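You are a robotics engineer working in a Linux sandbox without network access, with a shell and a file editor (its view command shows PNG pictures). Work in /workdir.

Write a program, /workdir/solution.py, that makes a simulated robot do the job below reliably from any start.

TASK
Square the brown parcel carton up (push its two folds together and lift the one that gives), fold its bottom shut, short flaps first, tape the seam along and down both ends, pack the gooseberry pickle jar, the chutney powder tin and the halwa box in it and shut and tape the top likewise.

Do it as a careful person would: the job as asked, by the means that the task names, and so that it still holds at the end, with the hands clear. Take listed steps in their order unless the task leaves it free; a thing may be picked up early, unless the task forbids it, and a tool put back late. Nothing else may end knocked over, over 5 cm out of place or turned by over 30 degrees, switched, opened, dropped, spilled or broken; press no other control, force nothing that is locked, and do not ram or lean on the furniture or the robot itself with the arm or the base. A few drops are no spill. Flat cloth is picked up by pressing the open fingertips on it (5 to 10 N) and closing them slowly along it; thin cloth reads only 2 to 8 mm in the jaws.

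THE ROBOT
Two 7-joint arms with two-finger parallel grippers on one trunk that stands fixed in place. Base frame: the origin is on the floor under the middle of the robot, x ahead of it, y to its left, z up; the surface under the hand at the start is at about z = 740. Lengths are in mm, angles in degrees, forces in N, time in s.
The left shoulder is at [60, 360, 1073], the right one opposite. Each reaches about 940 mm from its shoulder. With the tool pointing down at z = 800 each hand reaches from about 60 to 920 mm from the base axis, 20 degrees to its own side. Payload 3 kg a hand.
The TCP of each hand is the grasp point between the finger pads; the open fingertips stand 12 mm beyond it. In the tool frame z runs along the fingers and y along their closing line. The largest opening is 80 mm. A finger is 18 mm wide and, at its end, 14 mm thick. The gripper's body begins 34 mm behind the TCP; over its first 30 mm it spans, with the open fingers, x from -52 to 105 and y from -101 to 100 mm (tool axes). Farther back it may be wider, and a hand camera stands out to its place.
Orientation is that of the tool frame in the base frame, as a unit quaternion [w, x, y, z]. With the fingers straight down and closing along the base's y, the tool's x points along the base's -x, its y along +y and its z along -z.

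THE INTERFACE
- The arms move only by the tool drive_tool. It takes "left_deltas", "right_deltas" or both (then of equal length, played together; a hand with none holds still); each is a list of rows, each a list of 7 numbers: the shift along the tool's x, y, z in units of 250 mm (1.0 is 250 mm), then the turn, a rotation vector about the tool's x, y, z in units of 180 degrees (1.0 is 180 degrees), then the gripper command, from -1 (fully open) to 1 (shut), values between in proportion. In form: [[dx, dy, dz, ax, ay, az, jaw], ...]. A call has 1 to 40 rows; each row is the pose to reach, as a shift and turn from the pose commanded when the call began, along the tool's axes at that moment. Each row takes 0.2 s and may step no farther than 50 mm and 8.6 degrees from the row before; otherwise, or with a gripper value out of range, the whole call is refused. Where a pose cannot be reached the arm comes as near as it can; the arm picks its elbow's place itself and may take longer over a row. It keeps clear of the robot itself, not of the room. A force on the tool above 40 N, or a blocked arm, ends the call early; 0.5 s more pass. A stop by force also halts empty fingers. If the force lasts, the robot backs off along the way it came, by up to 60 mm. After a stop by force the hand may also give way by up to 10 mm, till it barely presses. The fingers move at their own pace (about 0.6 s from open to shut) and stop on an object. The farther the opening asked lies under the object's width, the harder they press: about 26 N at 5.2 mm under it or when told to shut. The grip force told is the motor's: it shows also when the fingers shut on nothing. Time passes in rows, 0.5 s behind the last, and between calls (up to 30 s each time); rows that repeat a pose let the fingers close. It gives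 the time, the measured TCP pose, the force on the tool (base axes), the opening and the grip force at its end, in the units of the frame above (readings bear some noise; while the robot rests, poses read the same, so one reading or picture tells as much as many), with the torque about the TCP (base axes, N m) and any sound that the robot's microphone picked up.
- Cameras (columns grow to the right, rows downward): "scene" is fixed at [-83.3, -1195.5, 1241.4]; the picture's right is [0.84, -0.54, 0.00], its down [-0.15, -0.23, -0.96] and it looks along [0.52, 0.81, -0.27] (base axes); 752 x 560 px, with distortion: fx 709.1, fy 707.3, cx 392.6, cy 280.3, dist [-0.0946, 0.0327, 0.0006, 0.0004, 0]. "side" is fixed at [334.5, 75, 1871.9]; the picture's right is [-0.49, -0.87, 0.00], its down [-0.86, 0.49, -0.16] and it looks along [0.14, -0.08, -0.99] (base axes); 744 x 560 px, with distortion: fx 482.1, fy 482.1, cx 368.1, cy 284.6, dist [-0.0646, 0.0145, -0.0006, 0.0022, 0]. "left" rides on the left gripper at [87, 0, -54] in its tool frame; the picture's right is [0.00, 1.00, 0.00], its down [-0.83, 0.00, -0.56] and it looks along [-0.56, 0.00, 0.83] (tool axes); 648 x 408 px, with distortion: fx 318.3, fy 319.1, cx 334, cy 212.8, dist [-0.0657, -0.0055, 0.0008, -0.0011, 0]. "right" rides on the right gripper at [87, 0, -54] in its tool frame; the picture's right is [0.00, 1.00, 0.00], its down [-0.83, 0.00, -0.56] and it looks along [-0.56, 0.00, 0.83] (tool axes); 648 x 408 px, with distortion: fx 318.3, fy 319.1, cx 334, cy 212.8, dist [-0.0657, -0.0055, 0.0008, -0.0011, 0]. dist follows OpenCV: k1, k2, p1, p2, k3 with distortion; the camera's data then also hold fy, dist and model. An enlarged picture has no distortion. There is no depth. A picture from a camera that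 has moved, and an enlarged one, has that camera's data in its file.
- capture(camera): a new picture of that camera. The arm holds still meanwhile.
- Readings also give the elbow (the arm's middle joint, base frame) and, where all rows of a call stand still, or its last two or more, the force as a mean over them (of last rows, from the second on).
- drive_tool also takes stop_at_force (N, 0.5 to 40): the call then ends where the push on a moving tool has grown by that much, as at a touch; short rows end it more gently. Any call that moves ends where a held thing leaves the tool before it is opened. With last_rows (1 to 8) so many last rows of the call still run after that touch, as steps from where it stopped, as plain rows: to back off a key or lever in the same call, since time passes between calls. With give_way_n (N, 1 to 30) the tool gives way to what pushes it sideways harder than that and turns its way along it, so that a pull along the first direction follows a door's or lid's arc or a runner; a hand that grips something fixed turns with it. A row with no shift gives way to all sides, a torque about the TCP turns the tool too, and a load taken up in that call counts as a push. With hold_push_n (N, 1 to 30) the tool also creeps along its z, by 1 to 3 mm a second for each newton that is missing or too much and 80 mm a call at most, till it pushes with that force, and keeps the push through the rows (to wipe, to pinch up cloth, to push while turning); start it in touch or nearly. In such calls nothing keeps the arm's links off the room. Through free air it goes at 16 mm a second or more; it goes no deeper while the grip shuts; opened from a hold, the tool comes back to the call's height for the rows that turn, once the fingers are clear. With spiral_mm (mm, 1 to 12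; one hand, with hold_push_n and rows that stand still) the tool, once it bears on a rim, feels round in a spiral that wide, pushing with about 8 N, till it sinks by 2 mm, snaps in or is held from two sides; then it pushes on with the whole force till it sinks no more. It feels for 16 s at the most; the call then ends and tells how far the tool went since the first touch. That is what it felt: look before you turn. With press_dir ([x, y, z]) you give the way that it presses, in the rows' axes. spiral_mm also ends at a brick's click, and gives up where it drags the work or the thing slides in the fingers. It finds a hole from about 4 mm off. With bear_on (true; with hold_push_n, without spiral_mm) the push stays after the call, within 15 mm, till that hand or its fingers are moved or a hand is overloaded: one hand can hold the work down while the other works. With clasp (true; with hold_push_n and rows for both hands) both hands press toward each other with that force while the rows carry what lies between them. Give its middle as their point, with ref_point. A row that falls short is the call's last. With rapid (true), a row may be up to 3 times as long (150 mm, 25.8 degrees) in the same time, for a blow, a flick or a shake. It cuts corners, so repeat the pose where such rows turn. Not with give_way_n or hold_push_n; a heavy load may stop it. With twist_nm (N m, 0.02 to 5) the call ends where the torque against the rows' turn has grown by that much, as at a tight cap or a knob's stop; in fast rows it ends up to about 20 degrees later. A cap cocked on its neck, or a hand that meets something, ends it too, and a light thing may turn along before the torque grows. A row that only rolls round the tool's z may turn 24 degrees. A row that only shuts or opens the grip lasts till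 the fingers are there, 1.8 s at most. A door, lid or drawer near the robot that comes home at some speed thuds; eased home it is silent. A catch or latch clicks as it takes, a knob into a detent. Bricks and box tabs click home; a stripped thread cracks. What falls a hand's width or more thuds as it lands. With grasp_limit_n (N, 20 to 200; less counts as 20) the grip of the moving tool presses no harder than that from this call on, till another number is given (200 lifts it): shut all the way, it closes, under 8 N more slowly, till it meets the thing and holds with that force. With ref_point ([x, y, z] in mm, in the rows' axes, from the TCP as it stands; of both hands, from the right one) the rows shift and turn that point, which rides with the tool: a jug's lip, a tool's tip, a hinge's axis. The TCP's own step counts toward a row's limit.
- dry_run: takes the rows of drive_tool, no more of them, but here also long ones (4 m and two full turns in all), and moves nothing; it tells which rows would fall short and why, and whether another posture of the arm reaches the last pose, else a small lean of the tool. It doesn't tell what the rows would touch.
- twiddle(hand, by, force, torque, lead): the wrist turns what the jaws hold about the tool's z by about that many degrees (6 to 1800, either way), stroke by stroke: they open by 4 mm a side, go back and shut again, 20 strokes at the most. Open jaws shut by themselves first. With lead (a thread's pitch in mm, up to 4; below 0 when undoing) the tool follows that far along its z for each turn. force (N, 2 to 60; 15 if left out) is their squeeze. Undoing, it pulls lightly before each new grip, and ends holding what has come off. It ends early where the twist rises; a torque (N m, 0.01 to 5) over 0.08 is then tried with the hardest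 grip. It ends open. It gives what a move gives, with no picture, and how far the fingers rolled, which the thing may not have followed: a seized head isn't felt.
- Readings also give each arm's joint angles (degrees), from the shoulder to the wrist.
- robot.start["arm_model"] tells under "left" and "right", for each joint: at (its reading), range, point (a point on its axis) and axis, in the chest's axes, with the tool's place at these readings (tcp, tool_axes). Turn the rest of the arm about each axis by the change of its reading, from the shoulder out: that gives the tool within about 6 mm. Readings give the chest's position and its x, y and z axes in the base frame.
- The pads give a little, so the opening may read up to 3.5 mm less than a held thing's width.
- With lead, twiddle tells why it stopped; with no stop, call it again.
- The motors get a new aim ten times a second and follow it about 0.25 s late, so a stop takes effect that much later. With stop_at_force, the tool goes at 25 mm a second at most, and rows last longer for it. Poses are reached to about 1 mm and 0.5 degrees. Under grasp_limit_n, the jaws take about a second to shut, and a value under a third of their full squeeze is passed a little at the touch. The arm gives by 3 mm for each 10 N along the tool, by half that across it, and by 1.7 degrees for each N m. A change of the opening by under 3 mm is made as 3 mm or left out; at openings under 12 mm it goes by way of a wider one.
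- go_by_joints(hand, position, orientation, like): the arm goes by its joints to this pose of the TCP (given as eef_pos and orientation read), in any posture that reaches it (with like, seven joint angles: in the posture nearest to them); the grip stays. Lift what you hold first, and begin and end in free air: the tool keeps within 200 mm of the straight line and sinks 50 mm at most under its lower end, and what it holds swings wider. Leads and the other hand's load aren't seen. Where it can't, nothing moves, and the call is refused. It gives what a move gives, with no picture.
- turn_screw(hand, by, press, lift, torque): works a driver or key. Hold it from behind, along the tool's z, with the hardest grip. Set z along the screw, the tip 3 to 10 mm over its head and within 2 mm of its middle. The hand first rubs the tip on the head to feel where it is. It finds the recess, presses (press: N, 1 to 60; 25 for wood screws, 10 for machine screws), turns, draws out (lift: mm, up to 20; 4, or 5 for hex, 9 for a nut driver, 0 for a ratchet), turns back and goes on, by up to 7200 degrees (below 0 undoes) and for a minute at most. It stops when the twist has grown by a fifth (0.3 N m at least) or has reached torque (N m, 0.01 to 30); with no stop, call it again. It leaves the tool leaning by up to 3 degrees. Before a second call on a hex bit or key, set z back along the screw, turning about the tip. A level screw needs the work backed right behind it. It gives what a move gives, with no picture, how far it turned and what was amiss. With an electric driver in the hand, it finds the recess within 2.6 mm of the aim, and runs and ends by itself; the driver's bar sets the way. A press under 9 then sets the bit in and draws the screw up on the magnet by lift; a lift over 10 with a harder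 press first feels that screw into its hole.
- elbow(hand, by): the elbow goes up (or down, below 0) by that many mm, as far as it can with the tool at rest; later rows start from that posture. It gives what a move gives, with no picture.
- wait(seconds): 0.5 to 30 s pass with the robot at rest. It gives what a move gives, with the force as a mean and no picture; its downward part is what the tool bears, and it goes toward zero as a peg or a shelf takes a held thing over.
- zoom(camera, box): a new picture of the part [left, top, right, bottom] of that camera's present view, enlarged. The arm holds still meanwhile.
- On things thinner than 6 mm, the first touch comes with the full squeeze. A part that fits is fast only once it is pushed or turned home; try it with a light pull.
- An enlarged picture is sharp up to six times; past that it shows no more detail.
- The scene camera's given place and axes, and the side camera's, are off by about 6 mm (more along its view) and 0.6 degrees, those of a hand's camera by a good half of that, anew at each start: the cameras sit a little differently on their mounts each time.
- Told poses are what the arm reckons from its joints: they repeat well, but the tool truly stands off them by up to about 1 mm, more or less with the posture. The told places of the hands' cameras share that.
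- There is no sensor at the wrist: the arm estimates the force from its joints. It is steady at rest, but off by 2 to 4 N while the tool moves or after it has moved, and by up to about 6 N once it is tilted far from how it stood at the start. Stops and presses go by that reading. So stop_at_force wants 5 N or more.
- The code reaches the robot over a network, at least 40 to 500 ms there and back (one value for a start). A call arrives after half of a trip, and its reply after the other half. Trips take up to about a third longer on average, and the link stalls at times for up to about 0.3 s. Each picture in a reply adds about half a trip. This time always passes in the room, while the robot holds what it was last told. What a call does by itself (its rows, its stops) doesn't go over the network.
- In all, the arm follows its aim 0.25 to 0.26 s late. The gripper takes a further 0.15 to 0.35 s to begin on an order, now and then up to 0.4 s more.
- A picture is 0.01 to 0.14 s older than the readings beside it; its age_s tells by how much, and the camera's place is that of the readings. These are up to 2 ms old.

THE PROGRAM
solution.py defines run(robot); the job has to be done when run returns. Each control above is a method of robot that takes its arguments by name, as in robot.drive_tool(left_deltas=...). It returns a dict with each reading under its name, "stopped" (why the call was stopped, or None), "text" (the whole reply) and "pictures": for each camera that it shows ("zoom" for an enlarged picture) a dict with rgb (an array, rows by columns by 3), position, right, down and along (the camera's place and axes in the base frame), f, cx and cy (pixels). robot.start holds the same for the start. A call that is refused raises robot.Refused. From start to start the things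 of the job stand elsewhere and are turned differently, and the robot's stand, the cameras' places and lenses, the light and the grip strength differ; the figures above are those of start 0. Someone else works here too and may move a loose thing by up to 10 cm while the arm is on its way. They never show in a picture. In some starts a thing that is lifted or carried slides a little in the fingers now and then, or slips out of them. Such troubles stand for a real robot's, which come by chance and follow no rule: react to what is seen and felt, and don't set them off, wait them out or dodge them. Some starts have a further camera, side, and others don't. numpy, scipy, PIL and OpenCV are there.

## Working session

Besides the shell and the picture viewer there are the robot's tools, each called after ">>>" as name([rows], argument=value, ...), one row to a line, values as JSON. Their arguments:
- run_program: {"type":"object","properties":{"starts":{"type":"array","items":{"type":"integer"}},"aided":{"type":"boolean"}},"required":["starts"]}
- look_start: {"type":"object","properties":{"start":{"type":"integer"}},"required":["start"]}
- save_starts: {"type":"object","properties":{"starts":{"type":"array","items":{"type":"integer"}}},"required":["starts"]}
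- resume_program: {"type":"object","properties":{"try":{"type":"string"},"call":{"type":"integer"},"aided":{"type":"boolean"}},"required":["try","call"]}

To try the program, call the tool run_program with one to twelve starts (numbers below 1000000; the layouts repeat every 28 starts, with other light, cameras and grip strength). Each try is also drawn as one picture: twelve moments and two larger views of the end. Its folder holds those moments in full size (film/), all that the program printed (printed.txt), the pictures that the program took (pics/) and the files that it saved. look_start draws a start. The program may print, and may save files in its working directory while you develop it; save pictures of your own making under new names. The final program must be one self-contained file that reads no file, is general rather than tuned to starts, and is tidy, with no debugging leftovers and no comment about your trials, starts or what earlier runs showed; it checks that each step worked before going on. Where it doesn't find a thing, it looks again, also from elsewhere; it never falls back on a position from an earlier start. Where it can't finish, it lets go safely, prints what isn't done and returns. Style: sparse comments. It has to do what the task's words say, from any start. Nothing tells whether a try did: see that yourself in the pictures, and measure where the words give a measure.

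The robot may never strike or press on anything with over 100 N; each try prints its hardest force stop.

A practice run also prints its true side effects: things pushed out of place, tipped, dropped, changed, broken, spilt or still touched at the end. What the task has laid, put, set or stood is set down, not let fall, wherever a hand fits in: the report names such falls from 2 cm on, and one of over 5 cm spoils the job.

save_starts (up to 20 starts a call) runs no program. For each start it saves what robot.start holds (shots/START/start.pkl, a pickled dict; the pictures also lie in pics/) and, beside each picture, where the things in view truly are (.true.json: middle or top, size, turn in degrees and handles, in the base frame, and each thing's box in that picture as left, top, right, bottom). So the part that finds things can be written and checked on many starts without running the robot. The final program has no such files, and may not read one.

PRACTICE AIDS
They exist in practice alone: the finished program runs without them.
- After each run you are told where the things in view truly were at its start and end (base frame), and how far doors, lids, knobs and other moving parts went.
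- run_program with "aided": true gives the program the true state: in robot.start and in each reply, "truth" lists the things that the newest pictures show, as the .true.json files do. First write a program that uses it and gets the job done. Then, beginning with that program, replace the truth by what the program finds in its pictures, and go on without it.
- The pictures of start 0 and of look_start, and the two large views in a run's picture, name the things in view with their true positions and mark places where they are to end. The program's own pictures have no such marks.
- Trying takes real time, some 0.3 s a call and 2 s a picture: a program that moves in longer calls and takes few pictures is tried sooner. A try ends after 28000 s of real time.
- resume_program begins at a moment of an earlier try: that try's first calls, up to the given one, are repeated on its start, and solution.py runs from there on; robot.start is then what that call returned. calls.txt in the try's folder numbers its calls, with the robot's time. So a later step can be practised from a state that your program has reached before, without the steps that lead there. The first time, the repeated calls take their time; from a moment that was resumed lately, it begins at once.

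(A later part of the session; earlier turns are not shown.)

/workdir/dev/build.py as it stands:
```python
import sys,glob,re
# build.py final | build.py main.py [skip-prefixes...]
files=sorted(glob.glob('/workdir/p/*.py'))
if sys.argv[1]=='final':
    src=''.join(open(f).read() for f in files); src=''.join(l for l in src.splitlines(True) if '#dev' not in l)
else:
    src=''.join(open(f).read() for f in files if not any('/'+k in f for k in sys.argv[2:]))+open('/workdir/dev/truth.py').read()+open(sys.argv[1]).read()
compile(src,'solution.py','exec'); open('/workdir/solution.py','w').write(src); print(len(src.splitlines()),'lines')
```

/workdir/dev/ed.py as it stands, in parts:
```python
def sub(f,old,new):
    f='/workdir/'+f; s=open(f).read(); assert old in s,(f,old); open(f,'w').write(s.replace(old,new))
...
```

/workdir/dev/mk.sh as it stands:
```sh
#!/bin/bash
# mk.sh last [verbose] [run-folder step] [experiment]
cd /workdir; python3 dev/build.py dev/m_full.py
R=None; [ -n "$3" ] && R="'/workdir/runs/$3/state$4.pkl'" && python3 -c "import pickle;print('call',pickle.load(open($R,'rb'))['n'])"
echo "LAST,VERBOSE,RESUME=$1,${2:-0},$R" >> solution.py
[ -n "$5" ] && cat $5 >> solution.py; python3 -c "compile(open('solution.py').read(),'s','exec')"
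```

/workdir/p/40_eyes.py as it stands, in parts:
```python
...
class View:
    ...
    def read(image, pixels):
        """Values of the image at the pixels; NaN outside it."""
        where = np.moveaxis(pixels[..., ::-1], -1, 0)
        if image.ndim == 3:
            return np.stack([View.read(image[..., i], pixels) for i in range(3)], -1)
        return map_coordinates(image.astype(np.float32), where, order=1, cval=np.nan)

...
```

```bash
cd /workdir && cat p/38_models.py p/40_eyes.py
```

```text
# ---------------------------------------------------------------- the things

@dataclasses.dataclass
class Carton:
    """spot is the middle of the lowest wall while the carton lies, and of its footprint once it stands.

    angle is that of its corners. short and long tell how far each of the near (or upper) flaps is folded in;
    the flaps of the other end are either straight or shut.
    """
    spot: Spot
    angle: float = 2.0
    standing: bool = False
    shut: bool = False
    short: tuple = (0, 0)
    long: tuple = (0, 0)

    @property
    def foot(self):
        return 53 if self.shut else 121

    @property
    def hinge(self):
        return 99 if self.shut else 168

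    def middle(self):
        return self.spot if self.standing else self.spot.moved(70 * cosd(self.angle))

    def panels(self):
        """Middles, axes and half sizes of the walls and flaps."""
        rise = V(cosd(self.angle), 0, sind(self.angle))
        core, aside = 70 * rise + 3.3 * UP, np.cross(Y, rise)
        found = []
        for middle, across, inward, width, depth, fold in (
                (core - 70 * rise, X, UP, 100, 51, self.long[0]), (core + 70 * rise, X, -UP, 100, 51, self.long[1]),
                (core - 100 * X, rise, aside, 70, 47, self.short[0]), (core + 100 * X, rise, -aside, 70, 47, self.short[1])):
            middle = middle - 1.7 * inward
            found.append((middle, (across, Y, inward), (width, 50, 1.7)))
            for end, bent in ((-Y, fold), (Y, 90 * self.shut)):
                along = end * cosd(bent) + inward * sind(bent)
                found.append((middle + end * depth + along * 35, (across, along, np.cross(across, along)), (width - 2, 35, 1.7)))
        middles, axes, halves = (np.array(part, float) for part in zip(*found))
        turn = rot(UP, self.spot.yaw)
        if self.standing:
            middles, turn = middles - core - Y * self.foot, turn @ rot(-X, 90)
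        return self.spot.c + middles @ turn.T, axes @ turn.T, halves


@dataclasses.dataclass
class Item:
    """The lid of a fallen jar or tin points along spot.e."""
    spot: Spot
    top: float
    fallen: bool = False


def disc(radius, s=0.0, n=0.0, z=0.0, count=24):
    """Points on a circle, each with its outward normal."""
    normals = np.array([heading(a) for a in np.arange(count) * 360 / count])
    return np.hstack([V(s, n, z) + radius * normals, normals])


def oblong(half_s, half_n, s=0.0, n=0.0, z=0.0):
    """Points on a rectangle's sides, each with its outward normal."""
    return np.array([(*(V(s, n, z) + sign * normal * out + along * t), *(sign * normal))
                     for normal, out, along, half in ((X, half_s, Y, half_n), (Y, half_n, X, half_s)) for sign in (-1, 1)
                     for t in np.linspace(5 - half, half - 5, int(half / 3))])


def hoops(places):
    """Points across the upper side of a fallen jar or tin, at these places along it."""
    return np.array([(s, 27 * sind(a), 31 + 27 * cosd(a)) for s in places for a in range(-40, 41, 10)])


@dataclasses.dataclass
class Kind:
    """bands tells where red bands run round a jar or tin, from its middle towards its lid."""
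    colour: str
    rim: np.ndarray
    height: float
    width: float
    yaws: tuple = (0,)
    bands: tuple = ()

    def outline(self, spot):
        return cv2.convexHull((self.rim[:, :3] @ rot(UP, spot.yaw).T + spot.c)[:, :2].astype(np.float32))[:, 0]


ITEMS = HALWA, JAR, TIN = 'halwa box', 'gooseberry pickle jar', 'chutney powder tin'
KINDS = {HALWA: Kind('orange', oblong(40, 20), 60, 40, tuple(range(0, 180, 10))),
         JAR: Kind('yellow', disc(27), 68, 54, bands=(14,)), TIN: Kind('yellow', disc(27.5), 70, 55, bands=(19, -29))}
BOARD, FLOOR = 8, 7  # heights of the board that the items come on, and of the carton's floor
GUN_RIM = np.vstack([disc(37.5, 36.5, 11.3, 54), oblong(63, 11.5, -90, -17.2, 43)])
GUN_ROLL = disc(45, 36.5, 11.3, 54)[:, :3]


# ---------------------------------------------------------------- vision

def chroma(rgb):
    red, green, blue = np.moveaxis(np.log(rgb + 4.0), -1, 0)
    return blue - red, green - (red + blue) / 2


def opened(mask, size):
    return cv2.morphologyEx(mask.astype(np.uint8), cv2.MORPH_OPEN, np.ones((size, size), np.uint8)) > 0


class View:
    """One picture of a hand's camera. Colours are told by how they differ from the table's."""

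    def __init__(self, hand, picture, mount):
        self.hand, self.rgb = hand, picture['rgb'].astype(np.float32)
        self.told = np.array(picture['position'], float), np.column_stack([picture[k] for k in ('right', 'down', 'along')])
        self.lens = np.array([[picture['f'], 0, picture['cx']], [0, picture.get('fy', picture['f']), picture['cy']], [0, 0, 1]])
        self.distortion = np.array(picture.get('dist', np.zeros(5)), float)
        self.remount(mount)
        smooth = cv2.GaussianBlur(self.rgb, (0, 0), 0.8)
        cool, green = chroma(smooth)
        light = smooth.mean(-1)
        table = (cool > 0.1) & (cool < 0.6) & (green > 0.02) & (light > 50)
        if table.mean() > 0.02:
            cool, green = cool - np.median(cool[table]), green - np.median(green[table])
        else:
            cool, green = cool - 0.27, green - 0.06
        warm = (cool < -0.6) & (green > -0.1) & (light > 22)
        self.masks = {'table': (cool > -0.16) & (cool < 0.3) & (green > -0.05) & (green < 0.1) & (light > 25),
                      'blue': (cool > 0.4) & (light > 25), 'card': warm & (green < 0.26),
                      'orange': warm & (cool < -1.1) & (green < 0.2), 'yellow': warm & (green > 0.22),
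                      'red': (cool / 2 + green < -1.05) & (light > 15)}

    def remount(self, mount):
        """Correct the told place of the camera by a shift and a turn in its own axes."""
        self.origin = self.told[0] + self.told[1] @ mount[:3]
        self.axes = self.told[1] @ cv2.Rodrigues(np.radians(mount[3:]))[0]

    def pixels(self, points):
        local = (points - self.origin) @ self.axes
        depth = np.maximum(local[..., 2], 1e-3)
        x, y = np.clip(local[..., 0] / depth, -1.4, 1.4), np.clip(local[..., 1] / depth, -1.4, 1.4)
        (k1, k2, p1, p2), r = self.distortion[:4], x * x + y * y
        gain = 1 + k1 * r + k2 * r * r
        x, y = x * gain + 2 * p1 * x * y + p2 * (r + 2 * x * x), y * gain + p1 * (r + 2 * y * y) + 2 * p2 * x * y
        return np.stack([x * self.lens[0, 0] + self.lens[0, 2], y * self.lens[1, 1] + self.lens[1, 2]], -1)

    def sights(self, pixels):
        """Directions of the pixels in the camera's axes."""
        if not len(pixels):
            return np.empty((0, 3))
        flat = cv2.undistortPoints(np.array(pixels, float)[:, None], self.lens, self.distortion)[:, 0]
        sights = np.column_stack([flat, np.ones(len(flat))])
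        return sights / np.linalg.norm(sights, axis=1, keepdims=True)

    @staticmethod
    def read(image, pixels):
        """Values of the image at the pixels; NaN outside it."""
        where = np.moveaxis(pixels[..., ::-1], -1, 0)
        if image.ndim == 3:
            return np.stack([View.read(image[..., i], pixels) for i in range(3)], -1)
        return map_coordinates(image.astype(np.float32), where, order=1, cval=np.nan)

    def share(self, colour, points):
        return self.read(self.masks[colour], self.pixels(points))

    def card_edge(self):
        """Pixels, to a fraction, where card borders on the table."""
        card, table = (self.masks[colour].astype(np.float32) for colour in ('card', 'table'))
        field = cv2.GaussianBlur(card - table, (0, 0), 1.5)
        inner = field > 0
        rows, columns = np.nonzero(inner & (cv2.erode(inner.astype(np.uint8), np.eye(3, dtype=np.uint8) | 1) == 0))
        pixels = np.column_stack([columns, rows]).astype(float)
        inward = np.column_stack([g[rows, columns] for g in np.gradient(field)[::-1]])
        inward /= np.linalg.norm(inward, axis=1, keepdims=True) + 1e-9
        keep = (self.read(card, pixels + 2 * inward) > 0.9) & (self.read(table, pixels - 4 * inward) > 0.9)
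        pixels, inward, offsets = pixels[keep], inward[keep], np.arange(-4, 2.1, 0.5)
        profile = self.read(self.rgb[..., 0] - self.rgb[..., 2], pixels[:, None] + offsets[:, None] * inward[:, None])
        level = np.clip((profile - profile[:, :1]) / (profile[:, -1:] - profile[:, :1] + 1e-6), 0, 1)
        return pixels + (offsets[-1] + 0.25 - 0.5 * level.sum(1))[:, None] * inward

    def evidence(self):
        """Sights of the card's edges and of the bare table."""
        rows, columns = np.nonzero(cv2.erode(self.masks['table'].astype(np.uint8), np.ones((5, 5), np.uint8))[::7, ::7])
        return self.sights(self.card_edge()[::2]), self.sights(7 * np.column_stack([columns, rows]))


def miss_distance(origin, rays, panels):
    """By how much each ray passes the nearest panel; negative where it meets one."""
    middles, axes, halves = panels
    along = np.einsum('rk,pak->rpa', rays, axes)
    start = np.einsum('pk,pak->pa', origin - middles, axes)
    a, b = np.roll(along, 1, 2), np.roll(along, 2, 2)
    apart = abs(np.roll(start, 1, 1) * b - np.roll(start, 2, 1) * a) - np.roll(halves, 1, 1) * abs(b) - np.roll(halves, 2, 1) * abs(a)
    return (apart / (np.hypot(a, b) + 1e-9)).max(2).min(1)


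def set_out(points, places):
    """The points of a thing at each of the places (x, y, yaw)."""
    c, s = np.cos(np.radians(places[:, 2:])), np.sin(np.radians(places[:, 2:]))
    x, y, z = points[:, 0], points[:, 1], points[:, 2]
    return np.stack([places[:, :1] + c * x - s * y, places[:, 1:2] + s * x + c * y, np.broadcast_to(TABLE + z, (len(places), len(z)))], -1)


def places_about(spot, reach, step, yaws):
    offsets = np.arange(-(reach // step), reach // step + 1) * step
    return np.array([(spot.c[0] + x, spot.c[1] + y, yaw) for x in offsets for y in offsets for yaw in yaws], float)


def apart_from(spots, places):
    for spot in spots:
        places = places[np.linalg.norm(places[:, :2] - spot.c[:2], axis=1) > 40]
    return places


def likeness(views, colour, inside, outside, places):
    """How well the colour covers the points inside, and spares those outside, with the thing at each place."""
    scores = np.full((len(views), len(places)), np.nan)
    for score, view in zip(scores, views):
        middle = view.share(colour, set_out(inside[::len(inside) // 4], places))
        score[np.isfinite(middle).all(1)] = 0
        likely = np.nansum(middle, 1) > 1
        covered, spilt = (view.share(colour, set_out(points, places[likely])) for points in (inside, outside))
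        score[likely] = np.where(np.isfinite(covered).mean(1) > 0.7, np.nan_to_num(covered, nan=0.5).mean(1)
                                 - np.nan_to_num(spilt).sum(1) / max(1, len(outside)), np.nan)
    return np.nansum(scores, 0) / np.maximum(np.isfinite(scores).sum(0), min(2, len(views)) * 0.65)


def match(views, colour, rim, z, places):
    """Scores of the places for a coloured top face with this rim."""
    inside, outside = (np.vstack([rim[:, :3] + rim[:, 3:] * d for d in ds]) + UP * z for ds in ((-4, -11), (9,)))
    return likeness(views, colour, inside, outside, places)


def trace(views, rim, spot, z):
    """Fit the rim at height z to the colour edges beside it. Returns the place and the share of edges that agree."""
    state = V(*spot.c[:2], spot.yaw)

    def posed(state):
        turn = rot(UP, state[2])
        return rim[:, :3] @ turn.T + V(state[0], state[1], TABLE + z), rim[:, 3:] @ turn.T

    def misses(state):
        points, normals = posed(state)
        out = []
        for view, chosen, rays in edges:
            hits = view.origin + rays * ((points[chosen, 2] - view.origin[2]) / rays[:, 2])[:, None]
            out.append(((hits - points[chosen]) * normals[chosen]).sum(1))
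        return np.concatenate(out + [(state - first) * V(0.01, 0.01, 0.02)])

    first = state
    for reach in (8, 5, 3):
        points, normals = posed(state)
        offsets, edges = np.arange(-reach, reach + 0.1, 0.25), []
        for view in views:
            pixels = view.pixels(points[:, None] + offsets[:, None] * normals[:, None])
            change = gaussian_filter1d(view.read(view.rgb, pixels), 3, axis=1, order=1, mode='nearest')
            strength = np.linalg.norm(change, axis=2) * (1 - 0.4 * (offsets / reach) ** 2)
            facing = ((view.origin - points) * normals).sum(1) / (view.origin[2] - points[:, 2])
            chosen = np.flatnonzero(np.isfinite(strength).all(1) & (facing < 0.1))
            edges.append((view, chosen, view.sights(pixels[chosen, strength[chosen].argmax(1)]) @ view.axes.T))
        state = least_squares(misses, state, loss='cauchy', f_scale=0.8).x
    left = abs(misses(state)[:-3])
    return Spot(*state), float((left < 1.5).sum() / max(len(left), 0.4 * len(rim)))


class Eyes:
    def __init__(self, rig, ground):
        self.rig, self.ground = rig, ground
        self.mounts = {h: np.zeros(6) for h in HANDS}

    def take(self, hands=HANDS):
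        self.rig.send('wait', seconds=0.5)
        return [View(h, self.rig.robot.capture(camera=h)['pictures'][h], self.mounts[h]) for h in hands]

    @staticmethod
    def seek_carton(views, guess, reach, turn):
        """The guess, moved to where card best covers it."""
        middles, axes, halves = dataclasses.replace(guess, spot=Spot(0, 0, 0)).panels()
        inside = np.vstack([middles + (axes[:, 0] * (halves[:, :1] - 4) * a + axes[:, 1] * (halves[:, 1:2] - 4) * b)
                            for a, b in ((0, 0), (-1, -1), (-1, 1), (1, -1), (1, 1), (0, -1), (0, 1))]) - TABLE * UP
        spot = guess.spot
        for step, turn_step in ((20, 8), (6, 2)):
            places = places_about(spot, reach, step, spot.yaw + np.arange(-(turn // turn_step), turn // turn_step + 1) * turn_step)
            away = np.linalg.norm(places - V(*guess.spot.c[:2], guess.spot.yaw), axis=1)
            spot, reach, turn = Spot(*places[np.argmax(likeness(views, 'card', inside, inside[:0], places) - 5e-5 * away)]), 18, 6
        return dataclasses.replace(guess, spot=spot)

    def fit_carton(self, views, guess, calibrate=False):
        """Fit the carton's silhouette; also returns the share of it that agrees. The flat carton serves to calibrate the cameras."""
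        def carton(state):
            return dataclasses.replace(guess, spot=Spot(*state[:3]), angle=state[3], short=tuple(state[4:6]), long=tuple(state[6:8]))

        def near(state, edge, bare):
            """The sights of card edges and of bare table that pass within these distances."""
            return [[sights[miss_distance(view.origin, sights @ view.axes.T, carton(state).panels()) < reach]
                     for sights, reach in zip(view.evidence, (edge, bare))] for view in views]

        def misses(state, data):
            panels, edges, bare = carton(state).panels(), [], []
            for view, sights in zip(views, data):
                if calibrate:
                    view.remount(state[8:].reshape(2, 6)[HANDS.index(view.hand)])
                edges.append(miss_distance(view.origin, sights[0] @ view.axes.T, panels))
                bare.append(np.minimum(miss_distance(view.origin, sights[1] @ view.axes.T, panels), 0))
            return np.concatenate(edges), np.concatenate(bare)

        def refined(state, scale, data):
            def costs(state):
                miss = np.concatenate(misses(state, data))
                return np.r_[scale * np.sign(miss) * np.sqrt(np.log1p((miss / scale) ** 2)), 4 * (state - likely) / spread]

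            return least_squares(costs, state, x_scale=np.minimum(spread, 2), max_nfev=15).x

        def support(state, data):
            edges, bare = misses(state, data)
            return np.maximum(1 - (edges / 5) ** 2, -1.0 * (edges < 0)).sum() - 2 * (bare < -4).sum()

        corner, flaps = (0.3, 0.1) if calibrate else (3 if guess.shut else 15, 20 if guess.standing else 5)
        likely = np.r_[guess.spot.c[:2], guess.spot.yaw, 90 if guess.shut else guess.angle, guess.short, guess.long, np.zeros(12 * calibrate)]
        spread = np.r_[100, 100, 30, corner, [flaps] * 4, np.tile([2.5, 2.5, 2.5, 0.25, 0.25, 0.25], 2 * calibrate)]
        state = refined(likely, 6, near(likely, 45, 25))
        # A flap may stand at any angle.
        for flap in range(4, 8) if guess.standing else ():
            data, trials = near(state, 75, 75), np.tile(state, (32, 1))
            trials[:, flap] = np.r_[state[flap], likely[flap], -82:93:6]
            state = max(trials, key=lambda trial: support(trial, data) - min(12, 0.4 * abs(trial[flap] - likely[flap])))
            likely[flap] = state[flap]
        state = refined(state, 1.5, near(state, 15, 15))
        edges, bare = misses(state, near(state, 12, 0))
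        if calibrate:
            self.mounts = dict(zip(HANDS, state[8:].reshape(2, 6)))
        good = (abs(edges) < 3).sum()
        return carton(state), float(good / max(len(edges) + 3 * (bare < -4).sum(), 60))

    def carton(self, views, guesses):
        """The carton as seen, starting from the guess that suits best; or None."""
        fits = []
        for seeking, guess in itertools.product((False, True), guesses):
            fits.append(self.fit_carton(views, self.seek_carton(views, guess, 140, 48) if seeking else guess))
            if fits[-1][1] > 0.87:
                break
        found, agreeing = max(fits, key=lambda fit: fit[1])
        return found if agreeing > 0.7 else None

    @staticmethod
    def taped(views, carton):
        """Whether the seam and its ends down the walls are more orange all along than the card beside them."""
        box, top = carton.spot, carton.hinge + 6
        faces = [(UP, [(s, top) for s in range(-92, 93, 8)])]
        faces += [(side * box.e, [(side * 104, top - depth) for depth in range(10, 31, 4)]) for side in (-1, 1)]
        least = []
        for normal, line in faces:
            points = np.array([[box.at(s, n, z) for n in (-14, -8, 8, 14, -50, -40, 40, 50)] for s, z in line])
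            contrast = np.zeros(len(line))
            for view in views:
                if unit(view.origin - points[0, 0]) @ normal > 0.35:
                    cool = chroma(view.read(view.rgb, view.pixels(points)))[0]
                    contrast = np.fmax(contrast, cool[:, 4:].mean(1) - cool[:, :4].mean(1))
            least.append(contrast.min())
        print('seam', np.round(least, 2))  #dev
        return min(least) > 0.2

    @staticmethod
    def gun(views, about, reach, yaws, least):
        places = places_about(about, reach, 8, yaws)
        inside = GUN_RIM[:, :3] - 7 * GUN_RIM[:, 3:]
        scores = likeness(views, 'blue', inside, inside[:0], places) * likeness(views, 'card', GUN_ROLL, inside[:0], places)
        spot, agreeing = trace(views, GUN_RIM, Spot(*places[scores.argmax()]), 0)
        print('gun', scores.max(), agreeing)  #dev
        return spot if scores.max() > least and agreeing > 0.6 else None

    @staticmethod
    def hold(view, pose):
        """How the gun sits in the hand at this pose, from the outline of its handle; or None."""
        def misses(state):
            roller, axes = Hold(*state).place(pose)
            handle = (roller + axes @ V(-233.5, 33, 0))[None], axes.T[None], V(57, 5.3, 8)[None]
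            return miss_distance(view.origin, rays, handle) - 6

        blue = opened(view.masks['blue'], 5).astype(np.uint8)
        rays = view.sights(np.argwhere(blue > cv2.erode(blue, None))[:, ::-1]) @ view.axes.T
        state = first = V(*dataclasses.astuple(Hold()))
        rays = rays[misses(first) < 25]
        for scale in (8, 3, 1):
            state = least_squares(lambda s: np.r_[misses(s), 0.3 * (s - first)], state, loss='cauchy', f_scale=scale).x
        print('hold', state, (abs(misses(state)) < 1.5).sum(), len(rays))  #dev
        if (abs(misses(state)) < 1.5).sum() < max(100, 0.45 * len(rays)):
            return None
        state[1] -= np.clip(state[1] - first[1], -3, 3)
        return Hold(*state)

    @staticmethod
    def item(views, name, about, reach, others, least):
        """The upright item near the spot about, or None; others are the spots of items that are not meant."""
        kind = KINDS[name]
        places = apart_from(others, places_about(about, reach, 5, kind.yaws))
        scores = match(views, kind.colour, kind.rim, kind.height + 6, places)
        best = np.argmax(scores - 0.15 / reach * np.linalg.norm(places[:, :2] - about.c[:2], axis=1))
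        spot = trace(views, kind.rim, Spot(*places[best]), kind.height + 6)[0]
        beside = set_out(kind.rim[:, :3] + 6 * kind.rim[:, 3:], V(*spot.c[:2], spot.yaw)[None])[0]
        on_table = np.nan_to_num([view.share('table', beside) for view in views]).max(0).mean()
        top = kind.height + BOARD * (on_table < 0.45)
        spot, agreeing = trace(views, kind.rim, spot, top)
        print('item', name[:5], scores[best].round(2), round(agreeing, 2), on_table.round(2))  #dev
        return Item(spot, top) if scores[best] > least and agreeing > 0.5 else None

    @staticmethod
    def fallen_item(views, name, about, reach, others):
        """The jar or tin on its side, told by its red bands, its label and its lid; or None."""
        def scores(places):
            bands = likeness(views, 'red', hoops(kind.bands), hoops((-12, 0)), places)
            likely = bands > 0.5 * bands.max()
            bands[likely] *= 0.5 + 0.5 * likeness(views, 'yellow', hoops([kind.height / 2 - 5]), hoops([kind.height / 2 + 14]), places[likely])
            return bands * likely

        kind = KINDS[name]
        if not kind.bands:
            return None
        places = apart_from(others, places_about(about, reach, 4, range(0, 360, 15)))
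        spot = Spot(*places[scores(places).argmax()])
        places = places_about(spot, 14, 1.4, spot.yaw + np.arange(-18, 19, 3))
        rated = scores(places)
        print('fallen', name[:5], rated.max().round(2))  #dev
        return Item(Spot(*places[rated > rated.max() - 0.06].mean(0)), 62, True) if rated.max() > 0.55 else None

    @staticmethod
    def inside(views, name, spot):
        """Whether one of the views shows the item's top near this spot in the carton."""
        kind = KINDS[name]
        score = max(match([view], kind.colour, kind.rim, kind.height + FLOOR, places_about(spot, 20, 5, kind.yaws)).max() for view in views)
        print('inside', name[:5], score)  #dev
        return score > 0.5

    def items(self, views):
        """All items that can be found. The jar's lid is the brighter of the two."""
        found = {}
        for name in KINDS:
            item = self.item(views, name, Spot(600, 160, 0), 300, [other.spot for other in found.values()], 0.4)
            if item:
                found[name] = item
        if JAR in found and TIN in found:
            def brightness(item):
                lid = disc(16)[:, :3] + item.spot.at(0, 0, item.top)
                return np.nanmedian([view.read(view.rgb[..., 1], view.pixels(lid)) for view in views])

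            found[TIN], found[JAR] = sorted((found[JAR], found[TIN]), key=brightness)
        return found

    def map_table(self, views, carton, gun, items):
        """Enter the table's edges and whatever else stands on it in the map."""
        ground, points = self.ground, self.ground.points()
        free = opened(np.any([view.share('table', points) > 0.9 for view in views], 0), 5)
        flat = ground.fill([rectangle(carton.spot, (-112, 252), (-133, 133))])
        labels = cv2.connectedComponents((free | flat).astype(np.uint8))[1]
        free &= labels == labels[flat][0]
        ground.table = ground.distance(ground.fill([cv2.boxPoints(cv2.minAreaRect(points[free][:, :2].astype(np.float32)))]))
        ground.mark('gun', 58, gun_outlines(gun))
        for name, item in items.items():
            ground.mark(name, item.top, [KINDS[name].outline(item.spot)])
        rest = opened((ground.table < -12) & ~free & ~flat & (ground.things['gun'][1] > 25), 3)
        tall = opened(rest & (np.min([ground.things[name][1] for name in items], 0) > 70), 9)
        ground.things['low'] = 8, ground.distance(rest) - 5
        ground.things['tall'] = 130, ground.distance(tall)
        ground.things['high'] = 270, np.maximum(ground.distance(tall), 70 - ground.distance(free))
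```

```bash
cd /workdir && cat dev/m_full.py dev/truth.py dev/fake.py dev/x_pack.py dev/sm.py; ls dev
```

```text
def freeze(o):
    if isinstance(o,dict): return {k:freeze(v) for k,v in o.items() if k!='pictures'}
    if isinstance(o,(list,tuple)): return type(o)(freeze(v) for v in o)
    if type(o).__name__ in ('Spot','Carton','Item','Arm','Ground','Hold'): return {'__c':type(o).__name__,'d':freeze(o.__dict__)}
    return o
def thaw(o):
    if isinstance(o,dict) and '__c' in o: x=object.__new__(globals()[o['__c']]); x.__dict__.update(thaw(o['d'])); return dataclasses.replace(x,short=(x.short,)*2,long=(x.long,)*2) if o['__c']=='Carton' and not isinstance(x.short,tuple) else x
    if isinstance(o,dict): return {k:thaw(v) for k,v in o.items()}
    if isinstance(o,(list,tuple)): return type(o)(thaw(v) for v in o)
    return o
QLOG=[]
class Proxy:
    def __init__(s,robot,n): s.r,s.n,s.start,s.Refused,s.T,s.t,s.shots=robot,n,robot.start,robot.Refused,{},0,[]; s.fresh={}
    def __getattr__(s,name):
        def f(**k):
            s.n+=1
            try: r=getattr(s.r,name)(**k)
            except s.Refused as e: print(f'   #{s.n} REFUSED {name}: {e}',k.get('hand',''),V(*k.get('like',[])).round(),V(*k.get('position',[])).round()); raise
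            s.t=r.get('t',s.t)
            if name in('drive_tool','go_by_joints'): QLOG.append((name,k,{a:b for a,b in r.items() if 'joint a' in a or 'eef' in a or 'orient' in a or a=='stopped'}))
            if name=='dry_run':
                if 'short' in r['text']: print(f'   #{s.n} dry',r['text'][:330].replace('\n',' '))
                return r
            if name=='capture':
                t=tdict(r.get('truth') or [])
                for nm,x in t.items():
                    if nm in s.T and 'centre' in x and not nm.startswith('carton ') and nm!='carton':
                        d=V(*x['centre'])-V(*s.T[nm]['centre'])
                        if np.linalg.norm(d)>8: print(f"   #{s.n} MOVED {nm[:10]} by{d} to{V(*x['centre'])} {x.get('foot_top_z')}")
                s.T.update(t); s.fresh.update(t)
                s.shots.append(dict(n=s.n,hand=k['camera'],pic=r['pictures'][k['camera']],truth=t))
            elif name!='wait':
                s.fresh={}
                heard=' '.join(l for l in r['text'].split('\n') if l.startswith('heard'))
                if r['stopped'] or heard and VERBOSE is not None or VERBOSE or name=='go_by_joints':
                    rows=len(k.get('left_deltas') or k.get('right_deltas') or [])
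                    print(f"   #{s.n} t{s.t:.0f} {name[:5]} {k.get('hand','')} {rows} L{V(*r['left_ft_force'])} {r['left_grip_width']:.0f} R{V(*r['right_ft_force'])} {r['right_grip_width']:.0f} {heard} {(r['stopped'] or '')[:90]}"+(f" q{V(*r[k['hand']+'_joint angles']).round()}" if 'hand' in k else ''))
            return r
        return f
def derr(a,b): d=a.c-b.c; return f'({d@b.e:.1f},{d@b.n:.1f},{wrap(a.yaw-b.yaw):.1f})'
def spy(job,px):
    eyes=job.eyes; fit,gun,item=eyes.fit_carton,eyes.gun,eyes.item
    def fit2(views,guess,*a,**k):
        c,q=fit(views,guess,*a,**k); o=f'  #{px.n} fit {cs(c)} q{q:.2f} from{derr(guess.spot,c.spot)}'
        try: t=true_carton(px.fresh,guess); o+=f' err{derr(c.spot,t.spot)} true th{t.angle:.0f} {"up" if t.standing else "ly"} {flaps(px.fresh)}'
        except Exception as e: pass
        px.shots[-1].setdefault('fits',[]).append(freeze((guess,c,q,len(views),dict(eyes.mounts)))); print(o); return c,q
    def gun2(*a,**k):
        g=gun(*a,**k); x=px.fresh.get('blue tape gun')
        print(f'  #{px.n} gun',g and sp(g),x and g and derr(g,Spot(*x['centre'][:2],x['yaw']))); return g
    def item2(views,name,*a,**k):
        i=item(views,name,*a,**k); x=px.fresh.get(name)
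        print(f'  #{px.n} {name[:5]}',i and (sp(i.spot),i.top),x and i and (derr(i.spot,Spot(*x['centre'][:2],x['yaw'])),x['foot_top_z'][1]-740)); return i
    eyes.fit_carton,eyes.gun,eyes.item=fit2,gun2,item2
def run(robot):
    first=0; px=Proxy(robot,0); t0=time.time()
    if RESUME:
        st=pickle.load(open(RESUME,'rb')); first=st['step']; px.n=st['n']; px.start=dict(st['start'],**{k:v for k,v in robot.start.items() if k not in('arm_model',)})
    job=Job(px)
    if RESUME:
        d=thaw(st['job']); job.ground.__dict__.update(d.pop('ground').__dict__); job.__dict__.update(d); job.rig.__dict__.update(thaw(st['rig'])); job.eyes.mounts=st['mounts']
    spy(job,px)
    try:
        for i,(name,step,test) in enumerate(job.steps()):
            if i<first: continue
            pickle.dump(dict(step=i,n=px.n,start=freeze(px.start),mounts=job.eyes.mounts,job=freeze({k:v for k,v in job.__dict__.items() if k not in('rig','eyes','views')}),
                             rig=freeze({k:getattr(job.rig,k) for k in('aim','load')})),open(f'state{i}.pkl','wb'))
            if i>LAST: break
            print(f'== {i} {name} #{px.n} t{px.t:.0f} real{time.time()-t0:.0f}'); job.perform(step,test)
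            if i==0: print('  work',sp(job.work))
    except Exception as e: print(traceback.format_exc()[-700:])
    print(f'== end #{px.n} t{px.t:.0f} real{time.time()-t0:.0f}')
    pickle.dump(px.shots,open('shots2.pkl','wb')); pickle.dump(QLOG,open('qlog.pkl','wb'))
def peek(job,tag='',cams=('side',)):
    px=job.rig.robot; px.fresh={}
    for c in cams: px.capture(camera=c)
    try: t=true_carton(px.fresh,job.carton); o=f'{derr(t.spot,job.carton.spot)} th{t.angle:.0f} {flaps(px.fresh)}'
    except Exception: o='?'
    print(f'  #{px.n} {tag} {o} L{job.rig.force("left")} {job.rig.opening("left"):.0f} R{job.rig.force("right")} {job.rig.opening("right"):.0f}')

def true_hold(job):
    x=job.rig.robot.fresh.get('blue tape gun')
    if not x or not x.get('handles'): return None
    p,R=job.rig.pose('right'); c,h=R.T@(V(*x['centre'])-p),R.T@(V(*x['handles'][0])-p)
    d=c-h; tilt=math.degrees(math.atan2(d[2],-d[0])); H=Hold(tilt); g=H.tool@c
    H.along,H.above=g[0]+143.5,g[2]; H.y=(g[1],(H.tool@h)[1]); return H
def hs(H): return H and f'hold({H.tilt:.1f},{H.along:.1f},{H.above:.1f})'+(f' y{V(*H.y)}' if hasattr(H,'y') else '')
def loc(job,H):
    p,R=job.rig.pose('right'); b=job.carton.spot; d=p+R@H.tool.T@H.roller-b.c; return f'({d@b.e:.0f},{d@b.n:.0f},{d[2]-job.carton.hinge-6:.0f})'
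def st(job,tag,cams=('right',)):
    b=job.carton.spot; rig=job.rig; px=rig.robot; T=V(*rig.reply['right_torque'])@b.n; w=rig.opening('right'); F={h:V(rig.force(h)@b.e,rig.force(h)@b.n,rig.force(h)[2]) for h in HANDS}; px.fresh={}
    for c in cams: px.capture(camera=c)
    try: t=true_carton(px.fresh,job.carton); o=f'{derr(t.spot,b)} {flaps({k:v for k,v in px.fresh.items() if ("back " in k or "front " in k) and ("top" in k)==job.carton.shut})}'
    except Exception: o=''
    H=true_hold(job); px.shots[-1]['hold']=freeze(H)
    print(f"  #{px.n} {tag} R{loc(job,H or Hold())} FR{F['right']} FL{F['left']} T{T:.2f} w{w:.1f} {hs(H)} {o} {rig.heard.replace('heard: ','')}"); rig.heard=''
    return H
def keep(job,name,step):
    rig=job.rig
    pickle.dump(dict(step=step,n=rig.robot.n,start=freeze(rig.robot.start),mounts=job.eyes.mounts,job=freeze({k:v for k,v in job.__dict__.items() if k not in('rig','eyes','views')}),rig=freeze({k:getattr(rig,k) for k in('aim','load')})),open(f'state{name}.pkl','wb'))

def note(self,tag):
    if NOTES: h=self.rig.heard; st(self,f'{tag} {hs(self.hold)[4:]}'); self.rig.heard=h
NOTES=1
Job.note=note


# ---- dev: truth-backed eyes
import pickle, builtins, os, sys, time, traceback
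np.set_printoptions(precision=1, suppress=True, linewidth=200)
_log = open('log.txt', 'w')
def print(*a): builtins.print(*a, file=_log, flush=True)
def tdict(t): return {x['name'].replace('brown parcel ', ''): x for x in t}
def cfit(T, th=None):
    w=[x['now'] if 'back' not in n else 180-x['now'] for n,x in T.items() if 'wall' in n]
    th=w[0] if w else (th or 90); d=140*V(cosd(th),0,sind(th)); n=V(-sind(th),0,cosd(th)); A,B=V(-100,0,0),V(100,0,0)
    M={'left wall':A+d,'right wall':B,'back wall':B+d}; P,Q=[],[]
    for e,g in(('bottom',-1),('top',1)):
        M.update({f'front {e} flap':V(0,51*g,-1.3),f'back {e} flap':d+V(0,51*g,1.9),f'left {e} flap':A+d/2+1.7*n+V(0,47*g,0),f'right {e} flap':B+d/2-1.7*n+V(0,47*g,0)})
    for k,v in M.items():
        if 'carton '+k in T:
            x=T['carton '+k]; P.append(v); Q.append(x['pivot'])
            if 'wall' in k: P.append(v+V(0,-100,0)); Q.append(V(*x['pivot'])+100*V(*x['axis']))
    if 'carton' in T: P.append(V(0,0,-1.3)); Q.append(T['carton']['centre'])
    P,Q=np.array(P,float),np.array(Q,float)
    R=Rotation.align_vectors(Q-Q.mean(0),P-P.mean(0))[0].as_matrix()
    return Q.mean(0)-R@P.mean(0),R,th
def flaps(T): return ' '.join(f"{''.join(w[0] for w in n.split()[1:3])}={x['now']:.0f}" for n,x in sorted(T.items()) if 'now' in x and 'wall' not in n)
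def true_carton(T, guess):
    o,R,th=cfit(T,guess.angle); yaw=azimuth(R[:,0])%360; standing=abs(R[2,1])>.7
    mid=o+R@V(70*cosd(th),0,70*sind(th))
    c=mid if standing or R[2,2]<0 else o
    end='top' if guess.shut else 'bottom'
    f=lambda names,d:tuple(T.get(f'carton {n} {end} flap',{'now':np.nan})['now'] for n in names)
    return dataclasses.replace(guess,spot=Spot(c[0],c[1],yaw),angle=th,standing=standing,short=f(('left','right'),guess.short),long=f(('front','back'),guess.long))
def sp(s): return f'({s.c[0]:.1f},{s.c[1]:.1f},{s.yaw:.1f})'
def cs(c): return f'{sp(c.spot)} th{c.angle:.0f} {"up" if c.standing else "ly"} s{c.short[0]:.0f}/{c.short[1]:.0f} l{c.long[0]:.0f}/{c.long[1]:.0f}'
def true_ground(ground,T,edge):
    P=ground.points(); ground.table=ground.distance((P[...,0]>edge)&(P[...,1]>-770)&(P[...,1]<520))
    g=T['blue tape gun']; gun=Spot(*g['centre'][:2],g['yaw']); ground.mark('gun',58,gun_outlines(gun))
    b=T['food board']; ground.mark('board',8,[rectangle(Spot(*b['centre'][:2],b['yaw']),(-55,55),(-135,135))])
    far=P[...,0]>edge+np.where(P[...,1]<-200,385,420)
    ground.things['far']=130,ground.distance(far); ground.things['high']=270,ground.distance(far&(P[...,1]<-200))+80
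    items={}
    for n in ITEMS:
        x=T[n]; s=Spot(*x['centre'][:2],x['yaw']); items[n]=Item(s,x['foot_top_z'][1]-740,x['size'][1])
        ground.mark(n,items[n].top,[rectangle(s,(-40,40),(-20,20)) if 'box' in n else circle(s.c,27.5)])
    return gun,items
import glob,pickle,json,sys
src=''.join(open(f).read() for f in sorted(glob.glob('/workdir/p/*.py')) if '40_' not in f)
exec(src); exec(open('/workdir/dev/truth.py').read().replace("_log = open('log.txt', 'w')","_log=sys.stdout"))
from multiprocessing import Pool
EDGE=json.load(open('/workdir/dev/edges.json')); G21=pickle.load(open('/workdir/runs/060_start21/state1.pkl','rb'))['job']['ground']['d']
def alltruth(s):
    T={}
    for f in glob.glob(f'/workdir/shots/{s}/pics/*.true.json'): T.update(tdict(json.load(open(f))['things']))
    return T
class Fake:
    class Refused(Exception): pass
    def __init__(s,n):
        s.start=pickle.load(open(f'/workdir/shots/{n}/start.pkl','rb')); s.arms={h:Arm(s.start,h) for h in HANDS}
        s.q={h:V(*s.start[h+'_joint angles']) for h in HANDS}; s.cmd={h:s.arms[h].forward(s.q[h])[:2] for h in HANDS}; s.t=0; s.w=20; s.reset()
    def reset(s): s.m={h:99 for h in HANDS}; s.g=999; s.c=999; s.j=''; s.jg=999; s.tab=999; s.t0=s.t
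    def reply(s):
        r={'stopped':None,'text':'heard: rip, snap','t':s.t}
        for h in HANDS:
            p,R=s.cmd[h]; x,y,z,w=Rotation.from_matrix(R).as_quat()
            r.update({h+'_eef_pos':p,h+'_orientation':[w,x,y,z],h+'_joint angles':s.q[h],h+'_grip_width':s.w,h+'_ft_force':[0,0,0]})
        return r
    def check(s,jump=False):
        B={h:s.job.rig.solid(h,s.q[h]) for h in HANDS}; g=gap(B['left'],B['right'])
        if jump: s.jg=min(s.jg,g)
        elif g<s.g: s.g=g; s.at=f'{s.cmd["left"][0].round()}{s.cmd["right"][0].round()}'
        for h in HANDS: s.c=min(s.c,s.job.ground.clearance((B[h] if h=="right" else s.arms[h].body(s.q[h]))[6:],s.ignore))
    def drive_tool(s,**k):
        base=dict(s.cmd); rows={h:k[h+'_deltas'] for h in HANDS if h+'_deltas' in k}
        for i in range(len(next(iter(rows.values())))):
            for h in rows:
                r=np.array(rows[h][i]); p,R=base[h]; s.cmd[h]=(p+R@r[:3]*250,R@cv2.Rodrigues(r[3:6]*math.pi)[0])
                s.q[h],m=s.arms[h].solve(s.q[h],s.cmd[h],relax=1); s.m[h]=min(s.m[h],m)
            s.t+=.2
            if i%2==0: s.check()
        s.t+=.7; return s.reply()
    def dry_run(s,**k):
        q=dict(s.q); at=dict(s.cmd); rows={h:k[h+'_deltas'] for h in HANDS if h+'_deltas' in k}; out={}
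        for i in range(len(next(iter(rows.values())))):
            for h in rows:
                r=np.array(rows[h][i]); p,R=s.cmd[h]; to=(p+R@r[:3]*250,R@cv2.Rodrigues(r[3:6]*math.pi)[0])
                for pose in between(at[h],to,row_count(at[h],to,45,8)):
                    q[h],m=s.arms[h].solve(q[h],pose,relax=1)
                    if m<.5: A=s.arms[h]; out.setdefault(h,f'{h} hand would fall short {i}j{np.minimum(q[h]-A.low,A.high-q[h]).argmin()+1}')
                at[h]=to
            a,b=[s.arms[h].body(q[h]) for h in HANDS]
            if min(gap(a[:LINKS],b),gap(a,b[:LINKS]))<15: out.setdefault('o',f'other arm {i}')
        if out: s.j+='['+' '.join(v[0]+v.split()[-1] for v in out.values())+']'
        return {'text':' '.join(out.values())}
    def wait(s,seconds): s.t+=seconds; return s.reply()
    def go_by_joints(s,hand,position,orientation,like):
        q0=s.q[hand]; w,x,y,z=orientation; s.j+=hand[0]
        for t in np.linspace(0,1,12): s.q[hand]=q0+(V(*like)-q0)*t; s.check(True)
        s.cmd[hand]=(V(*position),Rotation.from_quat([x,y,z,w]).as_matrix()); s.t+=4; return s.reply()
class Eyes:
    def __init__(s,rig,ground): s.rig,s.ground=rig,ground
    def setup(s,n):
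        T=alltruth(n); c=T['carton inside']; o=V(*c['top'])+rot(UP,c['yaw'])@V(0,45,0); e=EDGE[str(n)]
        s.c=Carton(Spot(o[0],o[1],c['yaw']%360)); s.g=Spot(*e['gun']); s.i={k:Item(Spot(*T[k]['centre'][:2],T[k]['yaw']),T[k]['foot_top_z'][1]-740) for k in ITEMS}
        s.sh=(round((e['edge']-EDGE['21']['edge'])/4),round((e['right']-EDGE['21']['right'])/4)); b=T[TIN]
        m=(V(*T[JAR]['centre'])+V(*T[HALWA]['centre'])+V(*T[TIN]['centre']))/3; s.board=Spot(m[0],m[1],b['yaw'])
    def take(s,hands=HANDS): return [None]*len(hands)
    def hold(s,*a): return None
    def seek_carton(s,*a): return s.c
    def fit_carton(s,v,guess,*a,**k): return guess,1
    def carton(s,v,guess,*a,**k): return guess[0]
    def taped(s,*a): return True
    def inside(s,*a): return True
    def gun(s,v,about,reach,*a,**k): return s.g if reach>200 else about
    def items(s,v): return dict(s.i)
    def item(s,v,name,*a,**k): return s.i[name]
    def map_table(s,v,carton,gun,items):
        from scipy.ndimage import shift
        g=s.ground; mv=lambda f:shift(f,s.sh,order=0,mode='nearest'); g.table=mv(G21['table'])
        for k in('tall','high'): g.things[k]=G21['things'][k][0],mv(G21['things'][k][1])
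        g.mark('gun',58,gun_outlines(gun)); g.mark('low',8,[rectangle(s.board,(-55,55),(-135,135))])
        for name,item in items.items(): g.mark(name,item.top,[KINDS[name].outline(item.spot)])
Job.note=lambda *a:None
def one(n):
    out=[]; r=Fake(n); job=Job(r); r.job=job; job.eyes.setup(n); r.ignore=[]
    global print
    print=lambda *a:None
    for i,(name,step,test) in enumerate(job.steps()):
        if i>LAST: break
        r.step=i; r.reset(); r.w=KINDS[name[9:]].width if 'pack' in name else 20; r.ignore=['gun'] if 'tape' in name else [name[9:]]; t=time.time(); c0=job.carton
        try: step(); job.look()
        except Failed as e: out.append(f'{n}  {name} FAILED {e} {r.j}'); break
        try: test()
        except Failed as e: out.append(f'  {name} FAILED {e}'); break
        if i==1: out.append(f'{n}: flat{sp(c0.spot)} -> {sp(job.carton.spot.moved(-60))} work{sp(job.work)} edge {EDGE[str(n)]["edge"]:.0f}')
        bad=r.j.count('[')>BAD or min(r.m.values())<0 or r.g<(5 if 'long' in name else 12 if 'tape' in name else 30) or r.c<10 or r.jg<30
        if bad or VERB: out.append(f'  {i:2d} {name[:18]:18s} L{r.m["left"]:4.0f} R{r.m["right"]:4.0f} gap{r.g:4.0f} room{r.c:4.0f} jumps {r.j:5s} {r.jg:4.0f}  {r.at if r.g<35 else ""}')
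    return '\n'.join(out)
if __name__=='__main__':
    VERB='-v' in sys.argv; BAD=0 if '-j' in sys.argv else 1; LAST=([int(a[2:]) for a in sys.argv if a.startswith('-l')] or [99])[0]
    N=[int(a) for a in sys.argv[1:] if a.isdigit()] or range(28)
    with Pool(2) as p:
        for o in p.imap(one,N): builtins.print(o,flush=True)

_lower=Job.lower
def lower(self,hand,pose):
    r=_lower(self,hand,pose); print('  lower',r,(self.rig.pose(hand)[0]-pose[0]).round(1),self.rig.force(hand)); self.rig.robot.fresh={}; self.rig.robot.capture(camera='left')
    print('   ',{k[:5]:v['foot_top_z'] for k,v in self.rig.robot.fresh.items() if k in ITEMS}); return r
Job.lower=lower
import sys,glob,re
# sm.py run-number [starts] : short summary of logs
N=sys.argv[1]; only=sys.argv[2:]
for d in sorted(glob.glob(f'/workdir/runs/{N}_*'),key=lambda d:int(d.split('start')[1])):
    if only and d.split('start')[1] not in only: continue
    out=[]; steps=''
    try: L=open(d+'/log.txt').read().split('\n')
    except OSError: L=open(d+'/printed.txt').read().split('\n')
    cur=''
    for l in L:
        l=l.strip(); o=None
        if l.startswith('=='):
            w=l.split(); cur=w[1]; steps+=f' {cur}{w[-3]}'+(f' {w[-2]} {w[-1]}' if cur=='end' else ''); continue
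        if ' dry ' in l:
            o='dry '+';'.join(f"{m[0][0]}{m[1]}:{m[2][:14].replace('the arm would ','meet').replace('joint ','j')} {float(m[3]):.0f}/{float(m[4]):.0f}" for m in re.findall(r'(left|right) hand would fall short[^(]*\(row (\d+): (.*?); short by ([\d.]+) mm and ([\d.]+)',l))
        elif ' fit ' in l:
            q=float(re.search(r' q([\d.]+)',l)[1]); e=re.search(r'err\((.*?)\)',l); f=re.search(r'from\((.*?)\)',l)
            big=e and max(abs(float(x)) for x in e[1].split(','))>3.5; far=max(abs(float(x)) for x in f[1].split(','))>15
            if q<.85 or big or far and cur!='0': o=re.sub(r'fit \(.*?\) | true.*','',l)
        elif re.match(r'#\d+ (gun|halwa|goose|chutn)',l):
            e=re.findall(r'\(([-\d.]+),([-\d.]+),([-\d.]+)\)',l)
            if not e or cur!='0' and len(e)>1 and max(abs(float(x)) for x in e[1][:2])>2.5: o=l.replace('np.int64','')
        elif l.startswith('seam'): o=l
        elif l.startswith('inside'): o=l[:17] if float(l.split()[-1])<.7 else None
        elif l.startswith(('item ','gun ')): pass
        elif l.startswith('hold'): o=l
        elif 'go_by' in l and 'REFUSED' not in l and 'stopped' not in l: pass
        elif ' drive ' in l:
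            if 'as much as was asked' in l or 'stopped' not in l and 'thud' not in l and 'crack' not in l: continue
            o=re.sub(r' +',' ',l).replace('the force on the tool passed its limit','LIMIT').replace('stopped in ','')[:130]
        elif l.startswith('Interrupted: stopped'): pass
        elif l: o=l[:170]
        if o: out.append((cur,o))
    print('##',d.split('/')[-1],steps)
    last=None; line=''
    for c,o in out:
        if c!=last: line+=f'\n {c}: '; last=c
        else: line+=' | '
        line+=o
    print(line[1:][:2600])
build.py
col.py
d1.py
ed.py
edges.json
fake.py
g1.py
geo.py
guns.json
h1.py
lib.py
lk.py
m_full.py
m_jump.py
m_survey.py
mk.sh
pv.py
q.py
s1.py
s10.py
s11.py
s12.py
s13.py
s14.py
s15.py
s16.py
s17.py
s18.py
s19.py
s2.py
s20.py
s21.py
s22.py
s23.py
s24.py
s25.py
s3.py
s4.py
s5.py
s6.py
s7.py
s8.py
s9.py
scan.py
sm.py
t1.py
t2.py
tp.py
truth.py
v1.py
v2.py
v3.py
v4.py
w1.py
x.py
x_pack.py
x_press.py
```

```bash
cd /workdir && export OMP_NUM_THREADS=1 && cp -r p p_bak4 && python3 - <<'E'
exec(open('dev/ed.py').read())
sub('p/40_eyes.py',"if rated.max() > 0.55 else None","if rated.max() > (0.55 if reach < 200 else 0.4) else None")
E
cat dev/ed.py; time python3 dev/fake.py 17 18 19 20 22 23 27 0
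```

```text
def sub(f,old,new):
    f='/workdir/'+f; s=open(f).read(); assert old in s,(f,old); open(f,'w').write(s.replace(old,new))
def cut(f,a,b,new):
    s=open('/workdir/'+f).read(); i=s.index(a); j=s.index(b,i+1) if b else len(s); open('/workdir/'+f,'w').write(s[:i]+new+s[j:])
17: flat(558.0,-127.4,272.0) -> (558.0,-127.4,272.0) work(520.0,-130.0,234.4) edge 404
18: flat(540.0,-110.0,270.0) -> (540.0,-110.0,270.0) work(490.0,-100.0,233.5) edge 356
19: flat(697.2,-31.6,259.0) -> (620.0,-20.0,262.0) work(590.0,-110.0,226.0) edge 508
20: flat(648.4,-151.2,299.0) -> (620.0,-100.0,270.0) work(580.0,-110.0,226.5) edge 448
22: flat(503.8,-124.9,283.0) -> (455.0,-130.0,256.0) work(540.0,-150.0,224.8) edge 344
23: flat(540.0,-160.0,270.0) -> (470.0,-170.0,270.0) work(540.0,-150.0,228.8) edge 356
27: flat(491.0,2.6,272.0) -> (470.0,-20.0,270.0) work(520.0,-110.0,230.4) edge 356
0: flat(438.7,-8.5,277.0) -> (455.0,10.0,256.0) work(520.0,-110.0,230.4) edge 288
real	1m34.249s
user	3m5.381s
sys	0m0.145s
```

```bash
cd /workdir && dev/mk.sh 99 0 && echo "NOTES=0" >> solution.py
```

```text
1999 lines
```

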